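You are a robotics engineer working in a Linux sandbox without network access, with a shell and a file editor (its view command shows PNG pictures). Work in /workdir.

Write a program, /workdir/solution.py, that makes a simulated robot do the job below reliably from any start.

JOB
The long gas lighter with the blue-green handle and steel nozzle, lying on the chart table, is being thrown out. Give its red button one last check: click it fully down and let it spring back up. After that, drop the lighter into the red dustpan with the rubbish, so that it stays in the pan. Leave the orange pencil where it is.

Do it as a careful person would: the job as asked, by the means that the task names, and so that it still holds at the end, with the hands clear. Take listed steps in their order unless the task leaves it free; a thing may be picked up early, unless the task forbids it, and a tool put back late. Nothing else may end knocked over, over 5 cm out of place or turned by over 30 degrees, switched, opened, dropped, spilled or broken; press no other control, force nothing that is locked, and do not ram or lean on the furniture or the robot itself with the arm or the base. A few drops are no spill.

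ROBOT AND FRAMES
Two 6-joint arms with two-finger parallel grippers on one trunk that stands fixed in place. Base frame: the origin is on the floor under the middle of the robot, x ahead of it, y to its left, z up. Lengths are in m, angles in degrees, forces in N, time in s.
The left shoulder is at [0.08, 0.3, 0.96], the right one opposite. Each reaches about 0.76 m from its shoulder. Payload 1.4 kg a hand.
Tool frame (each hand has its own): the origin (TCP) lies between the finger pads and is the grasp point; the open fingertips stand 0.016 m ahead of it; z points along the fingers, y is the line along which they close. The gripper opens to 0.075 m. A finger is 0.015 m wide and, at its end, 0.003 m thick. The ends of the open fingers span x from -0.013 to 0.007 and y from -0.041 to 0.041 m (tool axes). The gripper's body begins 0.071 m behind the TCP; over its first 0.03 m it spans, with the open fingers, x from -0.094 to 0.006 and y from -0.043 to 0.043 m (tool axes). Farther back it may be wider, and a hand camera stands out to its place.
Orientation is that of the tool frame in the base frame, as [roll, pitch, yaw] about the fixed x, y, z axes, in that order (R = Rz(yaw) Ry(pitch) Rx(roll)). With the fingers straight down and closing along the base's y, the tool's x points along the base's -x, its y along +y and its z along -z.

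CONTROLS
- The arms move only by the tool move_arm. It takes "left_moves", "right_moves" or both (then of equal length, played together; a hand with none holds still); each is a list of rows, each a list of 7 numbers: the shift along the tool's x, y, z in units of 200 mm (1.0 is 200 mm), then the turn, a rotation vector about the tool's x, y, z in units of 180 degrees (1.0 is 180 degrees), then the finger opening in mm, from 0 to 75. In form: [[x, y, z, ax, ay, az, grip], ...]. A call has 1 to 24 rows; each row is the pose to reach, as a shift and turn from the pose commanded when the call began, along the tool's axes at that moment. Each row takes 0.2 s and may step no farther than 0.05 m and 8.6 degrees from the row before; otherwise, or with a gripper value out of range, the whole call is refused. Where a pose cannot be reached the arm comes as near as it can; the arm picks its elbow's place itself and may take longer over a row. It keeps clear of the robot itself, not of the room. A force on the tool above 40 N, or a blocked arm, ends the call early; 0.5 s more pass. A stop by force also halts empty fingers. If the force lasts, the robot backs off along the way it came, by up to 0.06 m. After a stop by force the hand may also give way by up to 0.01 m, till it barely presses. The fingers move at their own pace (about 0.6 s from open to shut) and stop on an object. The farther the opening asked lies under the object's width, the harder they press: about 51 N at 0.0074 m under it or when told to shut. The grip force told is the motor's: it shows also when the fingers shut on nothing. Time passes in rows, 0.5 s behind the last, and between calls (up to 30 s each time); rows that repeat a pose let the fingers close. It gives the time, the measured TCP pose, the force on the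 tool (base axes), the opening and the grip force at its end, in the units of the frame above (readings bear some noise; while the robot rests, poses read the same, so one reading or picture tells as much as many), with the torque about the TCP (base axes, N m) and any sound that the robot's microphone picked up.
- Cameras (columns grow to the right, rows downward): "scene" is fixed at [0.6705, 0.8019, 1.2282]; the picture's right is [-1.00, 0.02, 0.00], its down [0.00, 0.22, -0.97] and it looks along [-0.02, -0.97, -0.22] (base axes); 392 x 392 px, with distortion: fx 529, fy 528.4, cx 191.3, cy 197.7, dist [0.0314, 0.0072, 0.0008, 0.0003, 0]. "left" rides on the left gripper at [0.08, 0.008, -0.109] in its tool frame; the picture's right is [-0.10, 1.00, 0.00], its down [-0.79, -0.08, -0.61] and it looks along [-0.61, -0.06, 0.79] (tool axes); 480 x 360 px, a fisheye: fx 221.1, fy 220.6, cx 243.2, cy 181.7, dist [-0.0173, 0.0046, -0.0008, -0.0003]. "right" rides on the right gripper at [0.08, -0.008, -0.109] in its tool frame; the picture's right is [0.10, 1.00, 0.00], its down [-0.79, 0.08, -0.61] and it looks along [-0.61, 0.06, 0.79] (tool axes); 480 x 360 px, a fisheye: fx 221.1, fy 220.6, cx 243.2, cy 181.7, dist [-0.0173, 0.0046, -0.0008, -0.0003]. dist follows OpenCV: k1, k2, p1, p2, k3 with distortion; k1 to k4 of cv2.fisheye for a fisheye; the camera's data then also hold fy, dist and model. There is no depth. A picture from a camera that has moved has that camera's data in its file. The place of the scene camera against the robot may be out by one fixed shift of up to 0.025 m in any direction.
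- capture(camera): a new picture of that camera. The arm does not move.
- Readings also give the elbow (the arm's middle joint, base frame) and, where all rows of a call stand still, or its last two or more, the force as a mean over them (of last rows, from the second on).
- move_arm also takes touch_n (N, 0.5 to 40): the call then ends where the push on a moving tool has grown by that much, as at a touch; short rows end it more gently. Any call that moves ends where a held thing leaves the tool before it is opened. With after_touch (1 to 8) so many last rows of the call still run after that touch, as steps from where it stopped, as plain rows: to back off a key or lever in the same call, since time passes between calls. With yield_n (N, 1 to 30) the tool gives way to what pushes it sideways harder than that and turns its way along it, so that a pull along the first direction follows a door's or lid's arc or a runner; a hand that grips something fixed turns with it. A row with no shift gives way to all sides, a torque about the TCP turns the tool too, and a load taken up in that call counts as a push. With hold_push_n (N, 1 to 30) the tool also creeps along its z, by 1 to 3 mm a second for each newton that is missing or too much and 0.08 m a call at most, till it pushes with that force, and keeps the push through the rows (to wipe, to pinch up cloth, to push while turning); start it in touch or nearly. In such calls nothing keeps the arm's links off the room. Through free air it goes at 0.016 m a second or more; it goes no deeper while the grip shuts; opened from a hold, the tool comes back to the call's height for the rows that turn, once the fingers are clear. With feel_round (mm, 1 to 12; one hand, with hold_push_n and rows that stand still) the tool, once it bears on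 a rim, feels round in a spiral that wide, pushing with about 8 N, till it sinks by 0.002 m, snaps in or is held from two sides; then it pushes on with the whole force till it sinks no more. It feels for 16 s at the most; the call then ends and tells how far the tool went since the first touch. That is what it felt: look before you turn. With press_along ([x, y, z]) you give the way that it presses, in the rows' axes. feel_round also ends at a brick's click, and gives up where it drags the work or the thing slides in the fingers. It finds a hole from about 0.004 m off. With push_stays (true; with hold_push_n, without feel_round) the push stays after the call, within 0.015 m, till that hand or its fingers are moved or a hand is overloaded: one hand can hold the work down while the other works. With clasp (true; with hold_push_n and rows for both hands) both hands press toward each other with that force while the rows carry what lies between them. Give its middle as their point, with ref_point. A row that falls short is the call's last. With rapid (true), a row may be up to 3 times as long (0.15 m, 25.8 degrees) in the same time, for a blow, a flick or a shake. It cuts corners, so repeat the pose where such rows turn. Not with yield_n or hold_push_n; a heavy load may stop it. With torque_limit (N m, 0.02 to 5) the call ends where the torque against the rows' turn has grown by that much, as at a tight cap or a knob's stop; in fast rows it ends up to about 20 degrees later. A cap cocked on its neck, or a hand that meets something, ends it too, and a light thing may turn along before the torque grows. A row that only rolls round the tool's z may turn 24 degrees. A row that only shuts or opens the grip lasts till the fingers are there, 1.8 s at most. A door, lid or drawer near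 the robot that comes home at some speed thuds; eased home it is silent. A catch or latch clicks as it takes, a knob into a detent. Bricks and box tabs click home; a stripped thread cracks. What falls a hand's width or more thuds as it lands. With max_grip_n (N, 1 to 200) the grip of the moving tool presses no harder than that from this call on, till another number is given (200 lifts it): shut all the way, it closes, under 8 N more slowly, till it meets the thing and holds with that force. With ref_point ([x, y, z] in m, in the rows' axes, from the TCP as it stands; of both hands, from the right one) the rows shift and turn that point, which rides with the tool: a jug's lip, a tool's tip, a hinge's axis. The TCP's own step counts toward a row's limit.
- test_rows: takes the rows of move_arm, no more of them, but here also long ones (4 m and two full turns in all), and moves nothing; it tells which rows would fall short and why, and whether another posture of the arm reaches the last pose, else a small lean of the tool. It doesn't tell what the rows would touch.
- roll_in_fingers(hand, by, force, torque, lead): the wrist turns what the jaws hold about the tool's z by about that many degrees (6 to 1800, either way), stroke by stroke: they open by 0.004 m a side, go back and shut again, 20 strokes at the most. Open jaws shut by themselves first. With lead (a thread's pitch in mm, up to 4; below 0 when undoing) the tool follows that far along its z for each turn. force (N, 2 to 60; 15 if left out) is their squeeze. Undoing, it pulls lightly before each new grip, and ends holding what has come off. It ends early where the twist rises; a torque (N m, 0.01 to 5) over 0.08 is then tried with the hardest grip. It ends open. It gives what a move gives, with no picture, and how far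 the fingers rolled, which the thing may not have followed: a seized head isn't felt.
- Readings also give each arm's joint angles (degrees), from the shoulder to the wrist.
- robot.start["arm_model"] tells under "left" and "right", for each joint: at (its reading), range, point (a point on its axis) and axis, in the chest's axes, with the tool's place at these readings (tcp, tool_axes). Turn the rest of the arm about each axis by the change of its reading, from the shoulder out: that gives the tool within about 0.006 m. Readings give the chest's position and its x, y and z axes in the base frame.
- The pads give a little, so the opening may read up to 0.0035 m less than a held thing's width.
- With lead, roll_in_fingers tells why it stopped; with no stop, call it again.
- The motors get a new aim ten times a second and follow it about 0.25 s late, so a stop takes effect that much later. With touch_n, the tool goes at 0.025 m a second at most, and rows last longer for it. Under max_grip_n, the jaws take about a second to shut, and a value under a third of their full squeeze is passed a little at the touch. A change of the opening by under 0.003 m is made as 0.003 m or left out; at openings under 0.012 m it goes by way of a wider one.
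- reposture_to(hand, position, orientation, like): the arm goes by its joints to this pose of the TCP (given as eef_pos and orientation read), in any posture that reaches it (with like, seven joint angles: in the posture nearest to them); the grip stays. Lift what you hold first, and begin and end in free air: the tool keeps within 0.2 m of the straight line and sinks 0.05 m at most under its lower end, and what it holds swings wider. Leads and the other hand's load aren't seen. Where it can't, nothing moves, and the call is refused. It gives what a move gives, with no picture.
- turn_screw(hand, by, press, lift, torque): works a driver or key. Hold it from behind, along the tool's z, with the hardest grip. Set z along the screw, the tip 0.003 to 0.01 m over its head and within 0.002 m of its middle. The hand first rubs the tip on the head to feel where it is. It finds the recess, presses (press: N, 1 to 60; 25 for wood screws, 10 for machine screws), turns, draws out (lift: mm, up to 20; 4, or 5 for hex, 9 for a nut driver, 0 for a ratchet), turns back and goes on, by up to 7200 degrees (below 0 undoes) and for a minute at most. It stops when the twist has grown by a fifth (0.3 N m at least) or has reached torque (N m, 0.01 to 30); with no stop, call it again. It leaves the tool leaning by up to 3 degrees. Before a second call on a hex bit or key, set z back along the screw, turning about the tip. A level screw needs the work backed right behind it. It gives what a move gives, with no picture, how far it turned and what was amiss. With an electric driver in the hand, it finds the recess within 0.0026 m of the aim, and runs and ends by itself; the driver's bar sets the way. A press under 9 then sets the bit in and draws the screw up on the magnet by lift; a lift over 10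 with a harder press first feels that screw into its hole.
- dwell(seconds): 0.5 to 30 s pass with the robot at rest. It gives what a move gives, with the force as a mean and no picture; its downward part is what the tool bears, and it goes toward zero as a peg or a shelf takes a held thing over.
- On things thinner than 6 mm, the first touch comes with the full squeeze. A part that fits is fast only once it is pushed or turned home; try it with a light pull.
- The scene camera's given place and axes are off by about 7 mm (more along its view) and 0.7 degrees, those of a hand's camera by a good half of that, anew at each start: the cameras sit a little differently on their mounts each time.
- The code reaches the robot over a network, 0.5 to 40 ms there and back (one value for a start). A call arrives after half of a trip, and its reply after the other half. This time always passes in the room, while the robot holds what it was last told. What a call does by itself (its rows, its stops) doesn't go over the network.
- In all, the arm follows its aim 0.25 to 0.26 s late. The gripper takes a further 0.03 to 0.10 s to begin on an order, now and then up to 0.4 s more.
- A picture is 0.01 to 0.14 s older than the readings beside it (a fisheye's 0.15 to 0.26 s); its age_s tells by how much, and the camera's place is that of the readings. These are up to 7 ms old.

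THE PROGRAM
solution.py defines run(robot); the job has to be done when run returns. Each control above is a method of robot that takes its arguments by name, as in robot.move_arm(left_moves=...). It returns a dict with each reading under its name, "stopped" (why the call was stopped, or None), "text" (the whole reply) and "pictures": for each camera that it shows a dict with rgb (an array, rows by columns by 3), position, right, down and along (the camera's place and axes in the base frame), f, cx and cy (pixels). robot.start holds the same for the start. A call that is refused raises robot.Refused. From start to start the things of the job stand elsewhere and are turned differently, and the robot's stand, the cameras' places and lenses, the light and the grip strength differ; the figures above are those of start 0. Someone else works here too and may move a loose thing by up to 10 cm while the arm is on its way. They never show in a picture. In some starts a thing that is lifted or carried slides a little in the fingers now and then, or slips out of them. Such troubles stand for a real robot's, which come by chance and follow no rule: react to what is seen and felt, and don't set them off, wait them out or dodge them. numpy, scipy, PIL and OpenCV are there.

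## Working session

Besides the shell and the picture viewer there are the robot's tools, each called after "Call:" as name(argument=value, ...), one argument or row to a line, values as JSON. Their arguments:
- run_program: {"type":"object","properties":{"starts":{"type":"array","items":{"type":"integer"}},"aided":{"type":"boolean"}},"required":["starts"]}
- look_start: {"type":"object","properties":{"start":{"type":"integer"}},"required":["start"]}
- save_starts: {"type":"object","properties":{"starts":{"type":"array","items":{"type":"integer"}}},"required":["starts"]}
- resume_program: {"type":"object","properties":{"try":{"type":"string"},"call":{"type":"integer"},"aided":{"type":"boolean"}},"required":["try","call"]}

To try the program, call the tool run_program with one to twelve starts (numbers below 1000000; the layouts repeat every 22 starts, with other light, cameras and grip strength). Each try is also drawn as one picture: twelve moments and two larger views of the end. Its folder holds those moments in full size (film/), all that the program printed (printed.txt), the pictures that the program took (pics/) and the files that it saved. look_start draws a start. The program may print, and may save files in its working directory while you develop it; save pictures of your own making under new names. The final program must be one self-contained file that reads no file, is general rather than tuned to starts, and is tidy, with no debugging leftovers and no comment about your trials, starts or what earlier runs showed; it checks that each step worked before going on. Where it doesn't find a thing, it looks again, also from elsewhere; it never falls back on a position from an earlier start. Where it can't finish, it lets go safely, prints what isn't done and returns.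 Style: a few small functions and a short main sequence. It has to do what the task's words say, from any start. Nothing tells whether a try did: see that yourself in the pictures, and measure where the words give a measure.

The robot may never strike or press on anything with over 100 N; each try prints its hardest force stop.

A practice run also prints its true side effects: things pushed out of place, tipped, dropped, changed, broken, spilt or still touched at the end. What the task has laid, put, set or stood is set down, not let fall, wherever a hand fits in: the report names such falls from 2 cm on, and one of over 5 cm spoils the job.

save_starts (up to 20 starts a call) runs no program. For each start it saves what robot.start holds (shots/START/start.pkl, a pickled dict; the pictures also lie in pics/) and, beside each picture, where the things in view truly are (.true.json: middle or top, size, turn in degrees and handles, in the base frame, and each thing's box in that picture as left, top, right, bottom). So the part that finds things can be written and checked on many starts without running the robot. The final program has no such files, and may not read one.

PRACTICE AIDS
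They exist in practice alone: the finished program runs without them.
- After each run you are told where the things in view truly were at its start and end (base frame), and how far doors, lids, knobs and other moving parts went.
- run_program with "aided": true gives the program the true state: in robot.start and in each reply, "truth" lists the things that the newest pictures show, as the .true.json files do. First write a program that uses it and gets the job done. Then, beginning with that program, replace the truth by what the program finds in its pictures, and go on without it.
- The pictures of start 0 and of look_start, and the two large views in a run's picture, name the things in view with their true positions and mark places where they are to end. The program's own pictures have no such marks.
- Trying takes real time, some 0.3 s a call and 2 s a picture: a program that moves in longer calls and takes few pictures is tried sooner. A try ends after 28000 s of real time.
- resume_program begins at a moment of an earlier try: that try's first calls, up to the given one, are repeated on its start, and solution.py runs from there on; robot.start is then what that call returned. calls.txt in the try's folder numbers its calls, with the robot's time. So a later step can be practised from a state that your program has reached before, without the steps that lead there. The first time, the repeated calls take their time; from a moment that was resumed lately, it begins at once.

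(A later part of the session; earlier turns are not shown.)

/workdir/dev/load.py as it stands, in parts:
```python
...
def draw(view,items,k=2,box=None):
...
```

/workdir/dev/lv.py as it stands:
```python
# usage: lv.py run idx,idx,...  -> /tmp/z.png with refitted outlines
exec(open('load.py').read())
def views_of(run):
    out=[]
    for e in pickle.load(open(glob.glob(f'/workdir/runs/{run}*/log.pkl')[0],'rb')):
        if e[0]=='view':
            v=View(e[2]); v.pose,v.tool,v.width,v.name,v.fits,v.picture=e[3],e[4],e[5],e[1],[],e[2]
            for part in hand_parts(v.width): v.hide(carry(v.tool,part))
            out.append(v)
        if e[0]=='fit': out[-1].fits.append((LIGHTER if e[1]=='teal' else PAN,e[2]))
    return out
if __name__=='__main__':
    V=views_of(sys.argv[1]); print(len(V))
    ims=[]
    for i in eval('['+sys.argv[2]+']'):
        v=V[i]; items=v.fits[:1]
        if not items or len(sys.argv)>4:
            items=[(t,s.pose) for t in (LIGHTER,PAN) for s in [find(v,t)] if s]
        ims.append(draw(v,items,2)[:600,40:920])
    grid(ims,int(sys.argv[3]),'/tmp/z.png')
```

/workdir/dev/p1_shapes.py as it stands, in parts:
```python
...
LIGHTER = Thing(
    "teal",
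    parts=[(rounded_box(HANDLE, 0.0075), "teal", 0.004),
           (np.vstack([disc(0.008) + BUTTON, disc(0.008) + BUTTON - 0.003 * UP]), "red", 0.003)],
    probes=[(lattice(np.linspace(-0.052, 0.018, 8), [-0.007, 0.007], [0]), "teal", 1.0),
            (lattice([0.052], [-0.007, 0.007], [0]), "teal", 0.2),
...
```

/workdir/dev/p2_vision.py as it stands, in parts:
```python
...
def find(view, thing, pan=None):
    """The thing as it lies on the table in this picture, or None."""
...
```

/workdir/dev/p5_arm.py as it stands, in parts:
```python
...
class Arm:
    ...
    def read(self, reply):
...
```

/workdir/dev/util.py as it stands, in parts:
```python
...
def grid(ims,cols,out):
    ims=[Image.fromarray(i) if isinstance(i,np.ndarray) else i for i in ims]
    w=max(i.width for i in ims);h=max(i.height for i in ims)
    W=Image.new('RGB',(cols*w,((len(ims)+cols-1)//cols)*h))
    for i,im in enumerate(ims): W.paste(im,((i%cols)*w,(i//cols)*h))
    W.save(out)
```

Call:
run_program(
  starts=[1,2,3,4,5,6],
  aided=true,
)

```text
start 1: the program ran to its end; ended at 86 s after 81 calls; force stops 0; side effects: none; picture: runs/008_start1/film.png
truly, at the start (base frame, m): lighter button middle [0.436, 0.175, 0.909], slid to -0.0 (shut 0.0, open 0.003); long gas lighter middle [0.436, 0.142, 0.892], turned -90.0 degrees; dustpan middle [0.691, -0.036, 0.912], turned 162.0 degrees; pilot book door latch middle [0.405, -0.158, 0.84], turned to 0.0 degrees (shut 0.0, open 90.0); chart pencil middle [0.616, 0.28, 0.884], turned -90.0 degrees; portable radio middle [0.65, -0.3, 1.015], turned -90.0 degrees; top navigation drawer middle [0.581, 0.11, 0.724], slid to 0.0 (shut 0.0, open 0.336); pilot book door middle [0.421, -0.239, 0.476], turned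 to 0.0 degrees (shut 0.0, open 105.0); harbour chart middle [0.6, 0.64, 0.88], its own corners [[0.439, 0.842, 0.88], [0.461, 0.422, 0.88], [0.761, 0.438, 0.881], [0.739, 0.858, 0.88]], 100% lying open
truly, at the end (base frame, m): lighter button middle [0.666, 0.0, 0.913], slid to -0.0 (shut 0.0, open 0.003); long gas lighter middle [0.639, -0.017, 0.896], turned -148.0 degrees; dustpan middle [0.692, -0.035, 0.912], turned 162.0 degrees; pilot book door latch middle [0.405, -0.158, 0.84], turned to 0.0 degrees (shut 0.0, open 90.0); portable radio middle [0.65, -0.3, 1.015], turned -90.0 degrees; chart pencil middle [0.616, 0.28, 0.884], turned -90.0 degrees; echo sounder switch middle [0.785, -0.185, 1.199], turned to -24.0 degrees (shut -24.0, open 24.0); shoal depth knob middle [0.789, -0.295, 1.195], turned to 0.0 degrees (shut 0.0, open 150.0)
truly, parts that move: lighter button slides from 0 (shut) to 3 (open) mm: -0 at the start, -0 to 3 on the way, -0 at the end; pilot book door latch turns from 0 (shut) to 90 (open) degrees: 0 at the start, 0 to 0 on the way, 0 at the end; top navigation drawer slides from 0 (shut) to 336 (open) mm: 0 at the start, 0 to 0 on the way, 0 at the end; pilot book door turns from 0 (shut) to 105 (open) degrees: 0 at the start, 0 to 0 on the way, 0 at the end; plotter mark button slides from 0 (shut) to 3 (open) mm: -0 at the start, -0 to -0 on the way, -0 at the end; plotter clear button slides from 0 (shut) to 3 (open) mm: -0 at the start, -0 to -0 on the way, -0 at the end; plotter power button slides from 0 (shut) to 3 (open) mm: -0 at the start, -0 to -0 on the way, -0 at the end; echo sounder switch turns from -24 (shut) to 24 (open) degrees: -24 at the start, -24 to -24 on the way, -24 at the end
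cpu 9

start 2: the program ran to its end; ended at 469 s after 221 calls; force stops 0; side effects: none; picture: runs/008_start2/film.png
truly, at the start (base frame, m): lighter button middle [0.465, 0.147, 0.909], slid to -0.0 (shut 0.0, open 0.003); long gas lighter middle [0.46, 0.179, 0.892], turned 98.0 degrees; dustpan middle [0.71, -0.128, 0.912], turned 88.0 degrees; pilot book door latch middle [0.405, -0.208, 0.84], turned to 0.0 degrees (shut 0.0, open 90.0); portable radio middle [0.65, -0.35, 1.015], turned -90.0 degrees; top navigation drawer middle [0.581, 0.06, 0.724], slid to 0.0 (shut 0.0, open 0.336); chart pencil middle [0.71, 0.23, 0.884], turned -90.0 degrees; harbour chart middle [0.6, 0.59, 0.88], its own corners [[0.439, 0.792, 0.88], [0.461, 0.372, 0.88], [0.761, 0.388, 0.881], [0.739, 0.808, 0.88]], 100% lying open; top chart drawer middle [0.578, 0.58, 0.743], slid to 0.0 (shut 0.0, open 0.336); pilot book door middle [0.421, -0.289, 0.476], turned to 0.0 degrees (shut 0.0, open 105.0)
truly, at the end (base frame, m): lighter button middle [0.465, 0.146, 0.909], slid to -0.0 (shut 0.0, open 0.003); long gas lighter middle [0.46, 0.178, 0.892], turned 98.0 degrees; dustpan middle [0.71, -0.128, 0.912], turned 88.0 degrees; chart pencil middle [0.71, 0.23, 0.884], turned -90.0 degrees; plotter mark button middle [0.793, 0.115, 1.15], slid to -0.0 (shut 0.0, open 0.003); plotter power button middle [0.793, 0.19, 1.15], slid to -0.0 (shut 0.0, open 0.003); plotter clear button middle [0.793, 0.04, 1.15], slid to -0.0 (shut 0.0, open 0.003); harbour chart middle [0.6, 0.59, 0.88], its own corners [[0.439, 0.792, 0.88], [0.461, 0.372, 0.88], [0.761, 0.388, 0.881], [0.739, 0.808, 0.88]], 100% lying open
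truly, parts that move: lighter button slides from 0 (shut) to 3 (open) mm: -0 at the start, -0 to 3 on the way, -0 at the end; pilot book door latch turns from 0 (shut) to 90 (open) degrees: 0 at the start, 0 to 0 on the way, 0 at the end; top navigation drawer slides from 0 (shut) to 336 (open) mm: 0 at the start, 0 to 0 on the way, 0 at the end; top chart drawer slides from 0 (shut) to 336 (open) mm: 0 at the start, 0 to 0 on the way, 0 at the end; pilot book door turns from 0 (shut) to 105 (open) degrees: 0 at the start, 0 to 0 on the way, 0 at the end; plotter power button slides from 0 (shut) to 3 (open) mm: -0 at the start, -0 to -0 on the way, -0 at the end; plotter mark button slides from 0 (shut) to 3 (open) mm: -0 at the start, -0 to -0 on the way, -0 at the end; plotter clear button slides from 0 (shut) to 3 (open) mm: -0 at the start, -0 to -0 on the way, -0 at the end
tempt(throw_out, arms, world, 8)
    ~~~~~~~^^^^^^^^^^^^^^^^^^^^^^^^^^^
  File "solution.py", line 1020, in attempt
    return step(arms, world)
  File "solution.py", line 1010, in throw_out
    deliver(holder or pick_up(arms, world), world)
                      ~~~~~~~^^^^^^^^^^^^^
  File "solution.py", line 955, in pick_up
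    arm, offset, lighter = line_up(arms, world, choose_grasp)
                           ~~~~~~~^^^^^^^^^^^^^^^^^^^^^^^^^^^
  File "solution.py", line 863, in line_up
    raise Trouble("the lighter is not where it was")
<run_path>.Trouble: the lighter is not where it was

cpu 118

start 3: the program ran to its end; ended at 257 s after 199 calls; force stops 0; side effects: none; picture: runs/008_start3/film.png
truly, at the start (base frame, m): lighter button middle [0.598, -0.224, 0.909], slid to -0.0 (shut 0.0, open 0.003); long gas lighter middle [0.611, -0.253, 0.892], turned -66.0 degrees; dustpan middle [0.566, -0.569, 0.912], turned -135.0 degrees; pilot book door latch middle [0.21, -0.434, 0.84], turned to 0.0 degrees (shut 0.0, open 90.0); top navigation drawer middle [0.524, -0.368, 0.724], slid to 0.0 (shut 0.0, open 0.336); third navigation drawer middle [0.524, -0.368, 0.543], slid to 0.0 (shut 0.0, open 0.336)
truly, at the end (base frame, m): lighter button middle [0.638, -0.219, 0.894], slid to -0.0 (shut 0.0, open 0.003); long gas lighter middle [0.664, -0.245, 0.894], turned -73.0 degrees; dustpan middle [0.566, -0.569, 0.912], turned -135.0 degrees; plotter clear button middle [0.66, -0.532, 1.15], slid to -0.0 (shut 0.0, open 0.003); plotter mark button middle [0.713, -0.479, 1.15], slid to -0.0 (shut 0.0, open 0.003); pilot book door latch middle [0.21, -0.434, 0.84], turned to 0.0 degrees (shut 0.0, open 90.0); anchor watch knob middle [0.58, -0.606, 1.28], turned to 0.0 degrees (shut 0.0, open 150.0); plotter power button middle [0.766, -0.426, 1.15], slid to -0.0 (shut 0.0, open 0.003); echo sounder switch middle [0.46, -0.721, 1.199], turned to -24.0 degrees (shut -24.0, open 24.0); portable radio middle [0.283, -0.707, 1.015], turned -135.0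 degrees; top navigation drawer middle [0.524, -0.368, 0.724], slid to 0.0 (shut 0.0, open 0.336)
truly, parts that move: lighter button slides from 0 (shut) to 3 (open) mm: -0 at the start, -0 to 3 on the way, -0 at the end; pilot book door latch turns from 0 (shut) to 90 (open) degrees: 0 at the start, 0 to 0 on the way, 0 at the end; top navigation drawer slides from 0 (shut) to 336 (open) mm: 0 at the start, 0 to 0 on the way, 0 at the end; third navigation drawer slides from 0 (shut) to 336 (open) mm: 0 at the start, 0 to 0 on the way, 0 at the end; echo sounder switch turns from -24 (shut) to 24 (open) degrees: -24 at the start, -24 to -24 on the way, -24 at the end; plotter clear button slides from 0 (shut) to 3 (open) mm: -0 at the start, -0 to -0 on the way, -0 at the end; anchor watch knob turns from 0 (shut) to 150 (open) degrees: 0 at the start, 0 to 0 on the way, 0 at the end; plotter mark button slides from 0 (shut) to 3 (open) mm: -0 at the start, -0 to -0 on the way, -0 at the end
py", line 1010, in throw_out
    deliver(holder or pick_up(arms, world), world)
                      ~~~~~~~^^^^^^^^^^^^^
  File "solution.py", line 955, in pick_up
    arm, offset, lighter = line_up(arms, world, choose_grasp)
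                           ~~~~~~~^^^^^^^^^^^^^^^^^^^^^^^^^^^
  File "solution.py", line 848, in line_up
    arm, offset, opening = planner(arms, world)
                           ~~~~~~~^^^^^^^^^^^^^
  File "solution.py", line 934, in choose_grasp
    raise Trouble("no hand can bring the lighter to the pan")
<run_path>.Trouble: no hand can bring the lighter to the pan

cpu 21

start 4: the program ran to its end; ended at 98 s after 87 calls; force stops 0; side effects: none; picture: runs/008_start4/film.png
truly, at the start (base frame, m): lighter button middle [0.57, 0.207, 0.909], slid to -0.0 (shut 0.0, open 0.003); long gas lighter middle [0.564, 0.239, 0.892], turned 101.0 degrees; dustpan middle [0.657, -0.092, 0.912], turned -90.0 degrees; pilot book door latch middle [0.455, -0.208, 0.84], turned to 0.0 degrees (shut 0.0, open 90.0); portable radio middle [0.7, -0.35, 1.015], turned -90.0 degrees; chart pencil middle [0.7, 0.19, 0.884], turned -90.0 degrees; top navigation drawer middle [0.631, 0.06, 0.724], slid to 0.0 (shut 0.0, open 0.336); harbour chart middle [0.65, 0.59, 0.88], its own corners [[0.489, 0.792, 0.88], [0.511, 0.372, 0.88], [0.811, 0.388, 0.881], [0.789, 0.808, 0.88]], 100% lying open; top chart drawer middle [0.628, 0.58, 0.743], slid to 0.0 (shut 0.0, open 0.336); pilot book door middle [0.471, -0.289, 0.476], turned to 0.0 degrees (shut 0.0, open 105.0)
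truly, at the end (base frame, m): long gas lighter middle [0.656, -0.178, 0.896], turned -142.0 degrees; dustpan middle [0.657, -0.092, 0.912], turned -90.0 degrees; pilot book door latch middle [0.455, -0.208, 0.84], turned to 0.0 degrees (shut 0.0, open 90.0); portable radio middle [0.7, -0.35, 1.015], turned -90.0 degrees; echo sounder switch middle [0.835, -0.235, 1.199], turned to -24.0 degrees (shut -24.0, open 24.0)
truly, parts that move: lighter button slides from 0 (shut) to 3 (open) mm: -0 at the start, -0 to 3 on the way, -0 at the end; pilot book door latch turns from 0 (shut) to 90 (open) degrees: 0 at the start, 0 to 0 on the way, 0 at the end; top navigation drawer slides from 0 (shut) to 336 (open) mm: 0 at the start, 0 to 0 on the way, 0 at the end; top chart drawer slides from 0 (shut) to 336 (open) mm: 0 at the start, 0 to 0 on the way, 0 at the end; pilot book door turns from 0 (shut) to 105 (open) degrees: 0 at the start, 0 to 0 on the way, 0 at the end; plotter power button slides from 0 (shut) to 3 (open) mm: -0 at the start, -0 to -0 on the way, -0 at the end; plotter mark button slides from 0 (shut) to 3 (open) mm: -0 at the start, -0 to -0 on the way, -0 at the end; plotter clear button slides from 0 (shut) to 3 (open) mm: -0 at the start, -0 to -0 on the way, -0 at the end
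cpu 10

start 5: the program ran to its end; ended at 217 s after 186 calls; force stops 0; side effects: none; picture: runs/008_start5/film.png
truly, at the start (base frame, m): lighter button middle [0.361, 0.616, 0.909], slid to -0.0 (shut 0.0, open 0.003); long gas lighter middle [0.343, 0.589, 0.892], turned -123.0 degrees; dustpan middle [0.576, 0.488, 0.912], turned 62.0 degrees; top navigation drawer middle [0.404, 0.488, 0.724], slid to 0.0 (shut 0.0, open 0.336); harbour chart middle [0.042, 0.877, 0.88], its own corners [[-0.214, 0.906, 0.88], [0.098, 0.625, 0.88], [0.299, 0.848, 0.881], [-0.013, 1.129, 0.88]], 100% lying open; chart pencil middle [0.446, 0.771, 0.884], turned -45.0 degrees; plotter power button middle [0.462, 0.73, 1.15], slid to -0.0 (shut 0.0, open 0.003); plotter mark button middle [0.515, 0.677, 1.15], slid to -0.0 (shut 0.0, open 0.003)
truly, at the end (base frame, m): lighter button middle [0.361, 0.616, 0.909], slid to -0.0 (shut 0.0, open 0.003); long gas lighter middle [0.343, 0.589, 0.892], turned -123.0 degrees; dustpan middle [0.576, 0.488, 0.912], turned 62.0 degrees; chart pencil middle [0.446, 0.771, 0.884], turned -45.0 degrees; top navigation drawer middle [0.404, 0.488, 0.724], slid to 0.0 (shut 0.0, open 0.336); plotter power button middle [0.462, 0.73, 1.15], slid to -0.0 (shut 0.0, open 0.003); plotter mark button middle [0.515, 0.677, 1.15], slid to -0.0 (shut 0.0, open 0.003); plotter clear button middle [0.568, 0.624, 1.15], slid to -0.0 (shut 0.0, open 0.003); harbour chart middle [0.042, 0.877, 0.88], its own corners [[-0.214, 0.906, 0.88], [0.098, 0.625, 0.88], [0.299, 0.848, 0.881], [-0.013, 1.129, 0.88]], 100% lying open; print button middle [0.342, 0.851, 1.285], slid to -0.0 (shut 0.0, open 0.003)
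truly, parts that move: lighter button slides from 0 (shut) to 3 (open) mm: -0 at the start, -0 to 3 on the way, -0 at the end; top navigation drawer slides from 0 (shut) to 336 (open) mm: 0 at the start, 0 to 0 on the way, 0 at the end; plotter power button slides from 0 (shut) to 3 (open) mm: -0 at the start, -0 to -0 on the way, -0 at the end; plotter mark button slides from 0 (shut) to 3 (open) mm: -0 at the start, -0 to -0 on the way, -0 at the end; plotter clear button slides from 0 (shut) to 3 (open) mm: -0 at the start, -0 to -0 on the way, -0 at the end; pilot book door latch turns from 0 (shut) to 90 (open) degrees: 0 at the start, 0 to 0 on the way, 0 at the end; anchor watch knob turns from 0 (shut) to 150 (open) degrees: 0 at the start, 0 to 0 on the way, 0 at the end; echo sounder switch turns from -24 (shut) to 24 (open) degrees: -24 at the start, -24 to -24 on the way, -24 at the end
in run
    _run(robot)
    ~~~~^^^^^^^
  File "solution.py", line 1044, in run
    attempt(throw_out, arms, world, 8)
    ~~~~~~~^^^^^^^^^^^^^^^^^^^^^^^^^^^
  File "solution.py", line 1020, in attempt
    return step(arms, world)
  File "solution.py", line 1010, in throw_out
    deliver(holder or pick_up(arms, world), world)
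                      ~~~~~~~^^^^^^^^^^^^^
  File "solution.py", line 956, in pick_up
    lighter = descend(arm, lighter, offset, (0.04, 0.012))
  File "solution.py", line 872, in descend
    raise Trouble("the lighter has moved")
<run_path>.Trouble: the lighter has moved

cpu 35

start 6: the program ran to its end; ended at 394 s after 206 calls; force stops 0; side effects: none; picture: runs/008_start6/film.png
truly, at the start (base frame, m): lighter button middle [0.446, 0.097, 0.909], slid to -0.0 (shut 0.0, open 0.003); long gas lighter middle [0.444, 0.065, 0.892], turned -93.0 degrees; dustpan middle [0.705, -0.064, 0.912], turned -94.0 degrees; pilot book door latch middle [0.405, -0.208, 0.84], turned to 0.0 degrees (shut 0.0, open 90.0); portable radio middle [0.65, -0.35, 1.015], turned -90.0 degrees; top navigation drawer middle [0.581, 0.06, 0.724], slid to 0.0 (shut 0.0, open 0.336); chart pencil middle [0.706, 0.23, 0.884], turned -90.0 degrees; harbour chart middle [0.6, 0.59, 0.88], its own corners [[0.439, 0.792, 0.88], [0.461, 0.372, 0.88], [0.761, 0.388, 0.881], [0.739, 0.808, 0.88]], 100% lying open; top chart drawer middle [0.578, 0.58, 0.743], slid to 0.0 (shut 0.0, open 0.336); pilot book door middle [0.421, -0.289, 0.476], turned to 0.0 degrees (shut 0.0, open 105.0)
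truly, at the end (base frame, m): lighter button middle [0.446, 0.097, 0.909], slid to -0.0 (shut 0.0, open 0.003); long gas lighter middle [0.444, 0.065, 0.892], turned -93.0 degrees; dustpan middle [0.705, -0.064, 0.912], turned -94.0 degrees; chart pencil middle [0.706, 0.23, 0.884], turned -90.0 degrees; top navigation drawer middle [0.581, 0.06, 0.724], slid to 0.0 (shut 0.0, open 0.336); plotter power button middle [0.793, 0.19, 1.15], slid to -0.0 (shut 0.0, open 0.003); plotter mark button middle [0.793, 0.115, 1.15], slid to -0.0 (shut 0.0, open 0.003); plotter clear button middle [0.793, 0.04, 1.15], slid to -0.0 (shut 0.0, open 0.003); harbour chart middle [0.6, 0.59, 0.88], its own corners [[0.439, 0.792, 0.88], [0.461, 0.372, 0.88], [0.761, 0.388, 0.881], [0.739, 0.808, 0.88]], 100% lying open
truly, parts that move: lighter button slides from 0 (shut) to 3 (open) mm: -0 at the start, -0 to 3 on the way, -0 at the end; pilot book door latch turns from 0 (shut) to 90 (open) degrees: 0 at the start, 0 to 0 on the way, 0 at the end; top navigation drawer slides from 0 (shut) to 336 (open) mm: 0 at the start, 0 to 0 on the way, 0 at the end; top chart drawer slides from 0 (shut) to 336 (open) mm: 0 at the start, 0 to 0 on the way, 0 at the end; pilot book door turns from 0 (shut) to 105 (open) degrees: 0 at the start, 0 to 0 on the way, 0 at the end; plotter power button slides from 0 (shut) to 3 (open) mm: -0 at the start, -0 to -0 on the way, -0 at the end; plotter mark button slides from 0 (shut) to 3 (open) mm: -0 at the start, -0 to -0 on the way, -0 at the end; plotter clear button slides from 0 (shut) to 3 (open) mm: -0 at the start, -0 to -0 on the way, -0 at the end
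tempt(throw_out, arms, world, 8)
    ~~~~~~~^^^^^^^^^^^^^^^^^^^^^^^^^^^
  File "solution.py", line 1020, in attempt
    return step(arms, world)
  File "solution.py", line 1010, in throw_out
    deliver(holder or pick_up(arms, world), world)
                      ~~~~~~~^^^^^^^^^^^^^
  File "solution.py", line 955, in pick_up
    arm, offset, lighter = line_up(arms, world, choose_grasp)
                           ~~~~~~~^^^^^^^^^^^^^^^^^^^^^^^^^^^
  File "solution.py", line 863, in line_up
    raise Trouble("the lighter is not where it was")
<run_path>.Trouble: the lighter is not where it was

cpu 155
```

```bash
cd /workdir && grep -h CONTACT runs/008*/notes.txt; for s in 2 5 6; do echo "== $s"; sed -n '/GRASP/,$p' runs/008_start$s/notes.txt | head -13 | cut -c1-140; done; echo == 3; sed -n '/GRASP/,$p' runs/008_start3/notes.txt | grep -v settle | head -42 | cut -c1-120
```

```text
CONTACT [7.1 1.4 5.9] [ 0.4  1.5 10.1] [-1.8 -0.5  6.8]
CONTACT [-0.5 -3.3  3.7] [-2.1 -2.1  2.8] [-0.9  2.5  4.2]
CONTACT [3.1 3.8 7.6] [1.9 3.5 7.6] [-3.8 -0.1 -0.3]
CONTACT [ 2.  -1.2 -0.3] [ 0.2 -0.9 -1. ] [-5.5  2.2 -0.9]
CONTACT [0.3 0.8 2.9] [ 0.1 -0.8  2.8] [-3.9 -2.9  3. ]
CONTACT [-2.1  2.5  2. ] [-0.4  1.2  1.8] [-1.5  2.4  1.7]
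== 2
GRASP plan right 6.41 ((0.80 -20.00 0.00 19.00) 38.28 0.89)
travel left 1 0.06 [ 20.6 -14.3  73.   89.4  -0.    0. ]
travel right 1 0.04 [ 40.7  46.8  31.8  63.8  25.6 -60.3]
find red None
find teal (0.72 1.00 0.00 1.00 (1.07 2.20 2) [459.  154.8 894. ] 98.94)
GRASP plan right 7.41 ((1.50 -20.00 0.00 19.00) 38.28 -9.11)
travel right 1 0.04 [ 45.6  47.5  30.9  60.8  20.8 -51.7]
find red None
find teal (0.78 0.51 0.00 0.67 (0.99 0.90 2) [468.3  97.5 894. ] -82.53)
GRASP plan left 7.80 ((1.50 0.00 -60.00 30.00) 9.00 -6.10)
travel right 1 0.05 [-20.5 -14.3  73.   89.4  -0.    0. ]
travel left 1 0.04 [-27.5  33.4  46.5  84.3  -7.4  54.7]
find red (0.90 0.85 0.89 1.12 (0.99 1.30 0) [734.8 -76.  880. ] 93.21)
== 5
GRASP plan left 10.57 ((6.50 -10.00 50.00 19.00) 27.00 38.18)
travel left 1 0.04 [46.5 13.  81.2 48.2  4.2 -8.3]
find red (0.77 0.92 0.53 0.95 (0.69 0.80 0) [592.5 532.2 880. ] 60.73)
find teal (0.96 1.00 1.00 1.34 (1.02 1.20 0) [380.5 659.6 892. ] -124.16)
settle 2 [1.2 0.7 0.3] slack 56
track teal 0.93 1.00 1.00 [ 1.9  1.5 -0.1] [-0.6 -0.1 -0.1]
tip 0.04 [21.9 -1.6 35.6] want [31.8 -0.  -5.3]
settle 0 [ 1.5 -0.2  0.1] slack 56
track teal 0.59 1.00 0.68 [ 2.9  0.4 -3.8] [ 0.6 -5.  -0.1]
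TROUBLE the lighter has moved
travel left 1 0.04 [34.8  4.4 56.2 87.4  0.  -0. ]
find red (0.79 1.00 0.64 1.11 (0.86 0.60 0) [605.1 529.  880. ] 60.64)
find teal (0.90 1.00 1.00 1.32 (1.15 1.00 0) [391.5 656.9 892. ] -124.58)
== 6
GRASP plan right 6.94 ((2.00 10.00 30.00 29.00) 36.00 39.11)
travel left 1 0.07 [ 20.6 -14.3  72.9  89.4   0.   -0. ]
travel right 1 0.04 [ 40.   40.5  41.9  62.5  25.4 -40.8]
find red None
find teal (0.66 1.00 0.53 1.03 (1.21 2.30 0) [460.3 166.8 892. ] -90.79)
GRASP plan right 7.15 ((2.20 0.00 40.00 12.00) 36.58 39.11)
travel right 1 0.04 [ 44.   47.   31.4  62.4  20.3 -41.8]
find red None
find teal (0.63 1.00 0.00 0.90 (0.97 1.10 2) [460.6 141.9 894. ] -90.73)
GRASP plan right 11.20 ((4.20 10.00 40.00 25.00) 36.58 -0.89)
travel right 1 0.04 [ 45.1  52.6  20.7  67.4  19.8 -40.8]
find red None
find teal (0.70 0.86 1.00 1.06 (1.24 0.80 0) [458.5 134.6 892. ] -90.81)
== 3
GRASP plan right 5.66 ((0.80 -20.00 30.00 24.00) 22.66 2.84)
travel right 1 0.04 [ 11.6  41.5  36.2  75.7 -14.4  76.8]
find red None
find teal (0.96 1.00 1.00 1.44 (1.36 1.50 0) [ 591.4 -187.3  892. ] -65.40)
track teal 0.89 0.86 0.79 [-0.4 -1.6  0.9] [ 2.7 -0.5 -0.3]
tip 0.04 [ 9.4 10.9 37.7] want [ 6.8  2.1 -0.6]
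track teal 0.89 0.89 1.00 [ 0.3  1.4 -3.3] [ 0.1 -1.2 -0.3]
tip 0.01 [ 8.5  8.7 26.5] want [ 6.8  2.1 -0.6]
before grip [ 7.3  9.  35.4] [ 2.8 -1.6 14.4] [-9.1 -1.4 21. ]
TROUBLE the lighter is not in the fingers
travel right 2 0.00 [-10.5   4.4  56.2  87.4   0.   -0. ]
find red (0.69 1.00 0.42 0.90 (0.63 1.10 0) [ 556.7 -600.8  880. ] -133.79)
find teal (0.95 1.00 1.00 1.40 (1.20 0.30 0) [ 641.3 -174.3  892. ] -65.21)
travel right 1 0.18 [-20.5 -14.3  72.9  89.4   0.   -0. ]
travel left 1 0.18 [-51.9   4.4  56.2  87.4  -0.    0. ]
find red None
find teal (0.68 0.79 0.00 0.71 (0.74 2.40 2) [ 745.  -253.1  894. ] -56.56)
travel left 1 0.18 [ 20.6 -14.4  73.   89.4  -0.    0. ]
travel right 1 0.18 [20.7  4.4 56.2 87.4  0.  -0. ]
find red None
find teal (0.95 1.00 1.00 1.41 (1.24 0.40 0) [ 641.6 -162.8  892. ] -66.91)
travel right 1 0.18 [-20.5 -14.3  72.9  89.4   0.   -0. ]
travel left 1 0.18 [-21.7   4.4  56.2  87.4  -0.    0. ]
find red None
find teal (0.89 1.00 0.84 1.28 (1.09 0.70 0) [ 634.7 -200.9  892. ] -68.19)
travel left 1 0.18 [ 20.6 -14.4  73.   89.4  -0.    0. ]
travel right 1 0.18 [-38.7   4.4  56.2  87.4   0.   -0. ]
find red (0.64 0.95 0.46 0.87 (0.79 1.10 0) [ 549.2 -610.5  880. ] -134.07)
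find teal (0.92 0.68 1.00 1.01 (0.94 0.10 0) [ 633.8 -182.2  892. ] -63.19)
travel right 1 0.18 [-20.5 -14.3  72.9  89.4   0.   -0. ]
travel left 1 0.18 [-55.    4.4  56.2  87.4  -0.    0. ]
find red None
find teal (0.74 1.00 0.00 1.00 (0.99 2.00 1) [ 719.8 -240.6  894. ] -62.53)
travel left 1 0.18 [ 20.6 -14.4  73.   89.4  -0.    0. ]
find red None
find teal (0.80 1.00 0.42 1.09 (0.89 0.50 0) [ 646.2 -170.4  892. ] -70.51)
RESULT [-392.7 -283.2 -348.3 -179.3 -298.4  -62.5]
GRASP plan right 9.67 ((0.80 -10.00 20.00 13.00) 40.95 0.89)
travel right 1 0.04 [ 18.7  53.5  19.5  75.1 -34.3  85. ]
find red None
find teal (0.92 1.00 1.00 1.43 (1.40 0.70 0) [ 628.4 -174.2  892. ] -67.00)
track teal 0.88 0.91 0.79 [ 4.3 -2.2  0.1] [ 3.  -1.  -0.4]
```

```bash
cd /workdir/dev && cat > t14.py <<'EOF'
exec(open('lv.py').read().split("if __name__")[0])
ims=[]
for run,idx in (('008_start2',(0,)),('008_start6',(0,)),('008_start3',(0,1,2)),('008_start5',(2,))):
    V=views_of(run); first=[i for i,v in enumerate(V) if abs(v.width-0.046)<0.004][0]
    for i in idx:
        v=V[first+i]; items=v.fits[:1] or [(LIGHTER,find(v,LIGHTER).pose)]
        ims.append(cv2.resize(draw(v,items,2)[:560,120:840],None,fx=.85,fy=.85,interpolation=cv2.INTER_AREA))
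grid(ims,3,'/tmp/z.png')
EOF
python t14.py; grep -h calib ../runs/008*/notes.txt
```

```text
calib left [ 4.9 -3.4  4.5] [ 0.   0.1 -0.  -0.1]
calib right [ 1.5  5.4 -0.6] [ 0.  -0.5 -0.1  0.5]
calib left [-1.1 -2.7 -3.3] [-0.  -0.1  0.   0.1]
calib right [-2.7  6.5 -6.6] [-0.   0.4  0.  -0.4]
calib left [-0.7  3.1  0.2] [-0.1 -0.5  0.   0.5]
calib right [-1.   2.5  0.8] [-0.   0.4  0.  -0.4]
calib left [-6.4  0.5 -5. ] [ 0.1  0.6 -0.  -0.6]
calib right [ 1.4 -4.8  3.3] [-0.   0.3  0.  -0.4]
calib left [-6.9 -2.8  0.9] [-0.1 -0.7  0.   0.7]
calib right [ 0.1 -1.  -4.1] [ 0. -0. -0.  0.]
calib left [ 2.  -4.   1.9] [ 0.   0.2 -0.  -0.2]
calib right [ 4.1 -3.  -1.4] [ 0.  -0.4 -0.   0.4]
```

View /tmp/z.png

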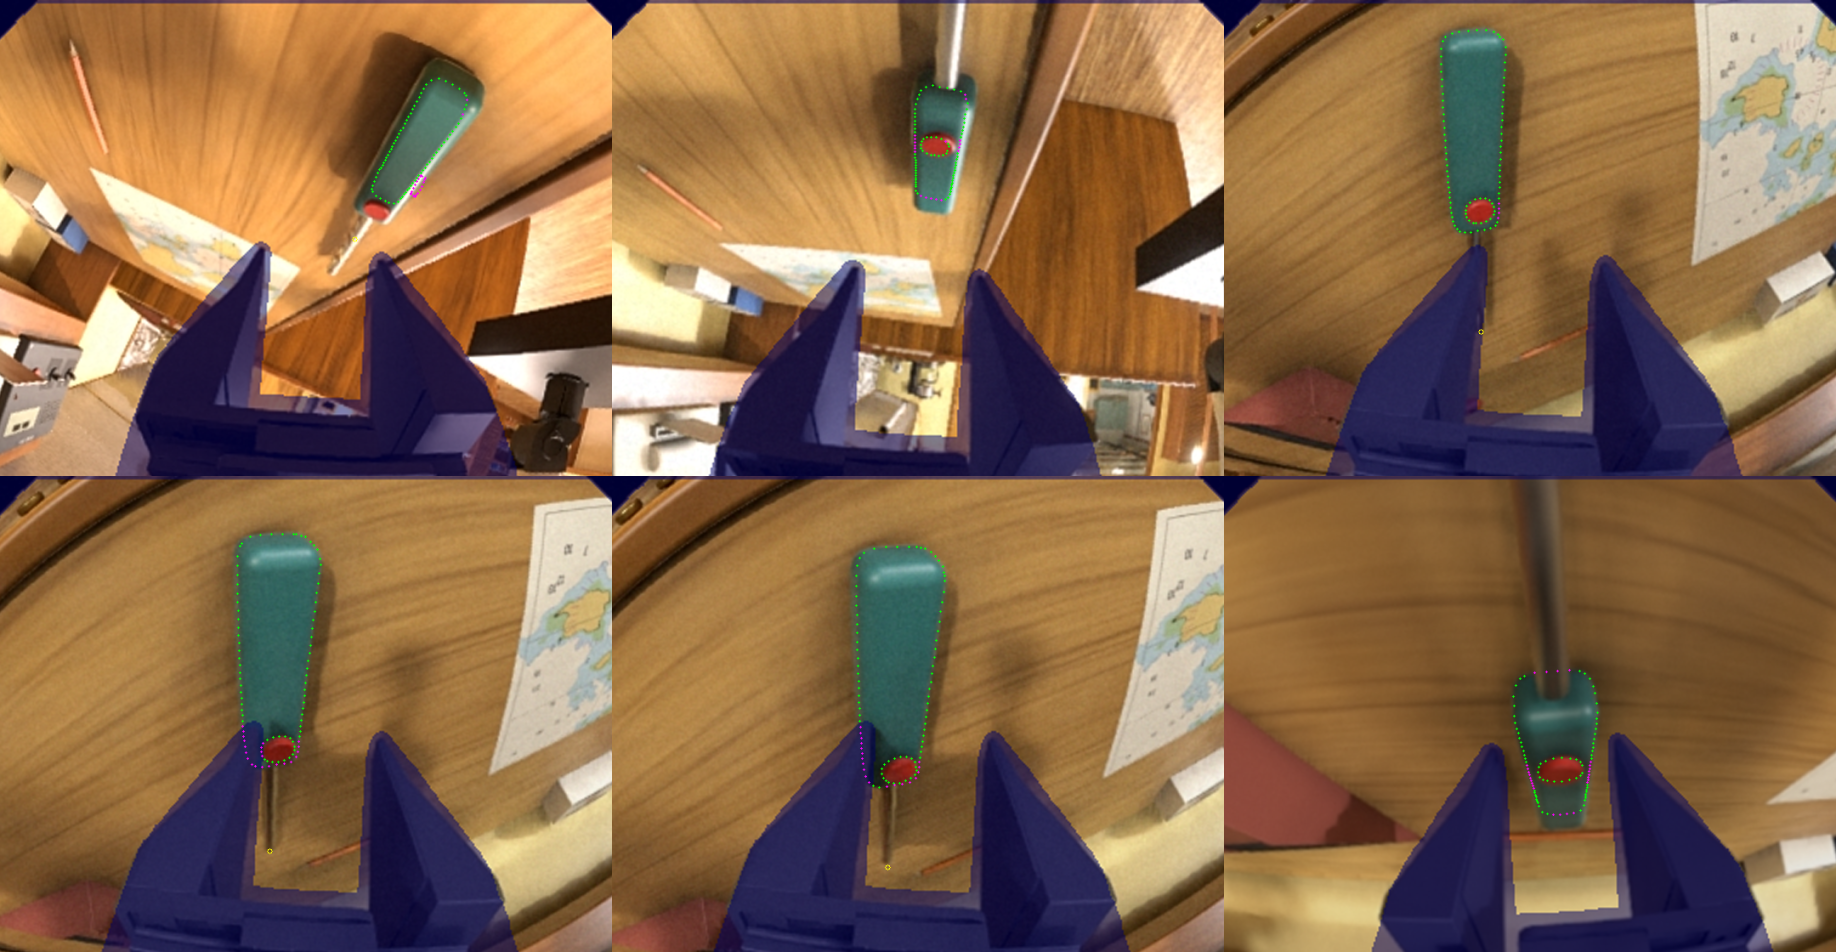

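```bash
cd /workdir/dev && cat > t15.py <<'EOF'
exec(open('lv.py').read().split("if __name__")[0])
ims=[];b=[]
for run,i,box in (('008_start2',0,(240,20)),('008_start6',0,(180,20)),('008_start3',2,(160,30)),('008_start5',2,(190,95)),('008_start4',2,(170,40)),('008_start1',2,(170,40))):
    V=views_of(run); first=[i for i,v in enumerate(V) if abs(v.width-0.046)<0.004][0]; v=V[first+i]
    x,y=box; c=cv2.GaussianBlur(v.rgb,(0,0),0.7)+3; q=c[...,1]/c[...,0]
    print(run,np.percentile(q[v.clear>.5],[10,30,50,70]))
    ims.append(cv2.resize(v.rgb[y:y+150,x:x+130].astype(np.uint8),None,fx=2,fy=2,interpolation=cv2.INTER_CUBIC))
    lut=np.array([[0,0,0],[0,0,160],[0,140,255],[0,200,0],[255,255,0],[255,120,0],[255,0,0],[255,255,255]],np.uint8)
    b.append(cv2.resize(lut[np.digitize(q[y:y+150,x:x+130],[.65,.72,.8,.88,.96,1.05,1.17])],None,fx=2,fy=2,interpolation=cv2.INTER_NEAREST))
grid(ims+b,6,'/tmp/z.png')
EOF
python t15.py
```

```text
008_start2 [0.5631 0.6643 0.7007 0.7726]
008_start6 [0.604  0.7243 0.7559 0.8402]
008_start3 [0.6344 0.7223 0.741  0.7644]
008_start5 [0.5849 0.6972 0.7091 0.729 ]
008_start4 [0.625  0.7185 0.7364 0.7567]
008_start1 [0.5549 0.6628 0.6976 0.7282]
```

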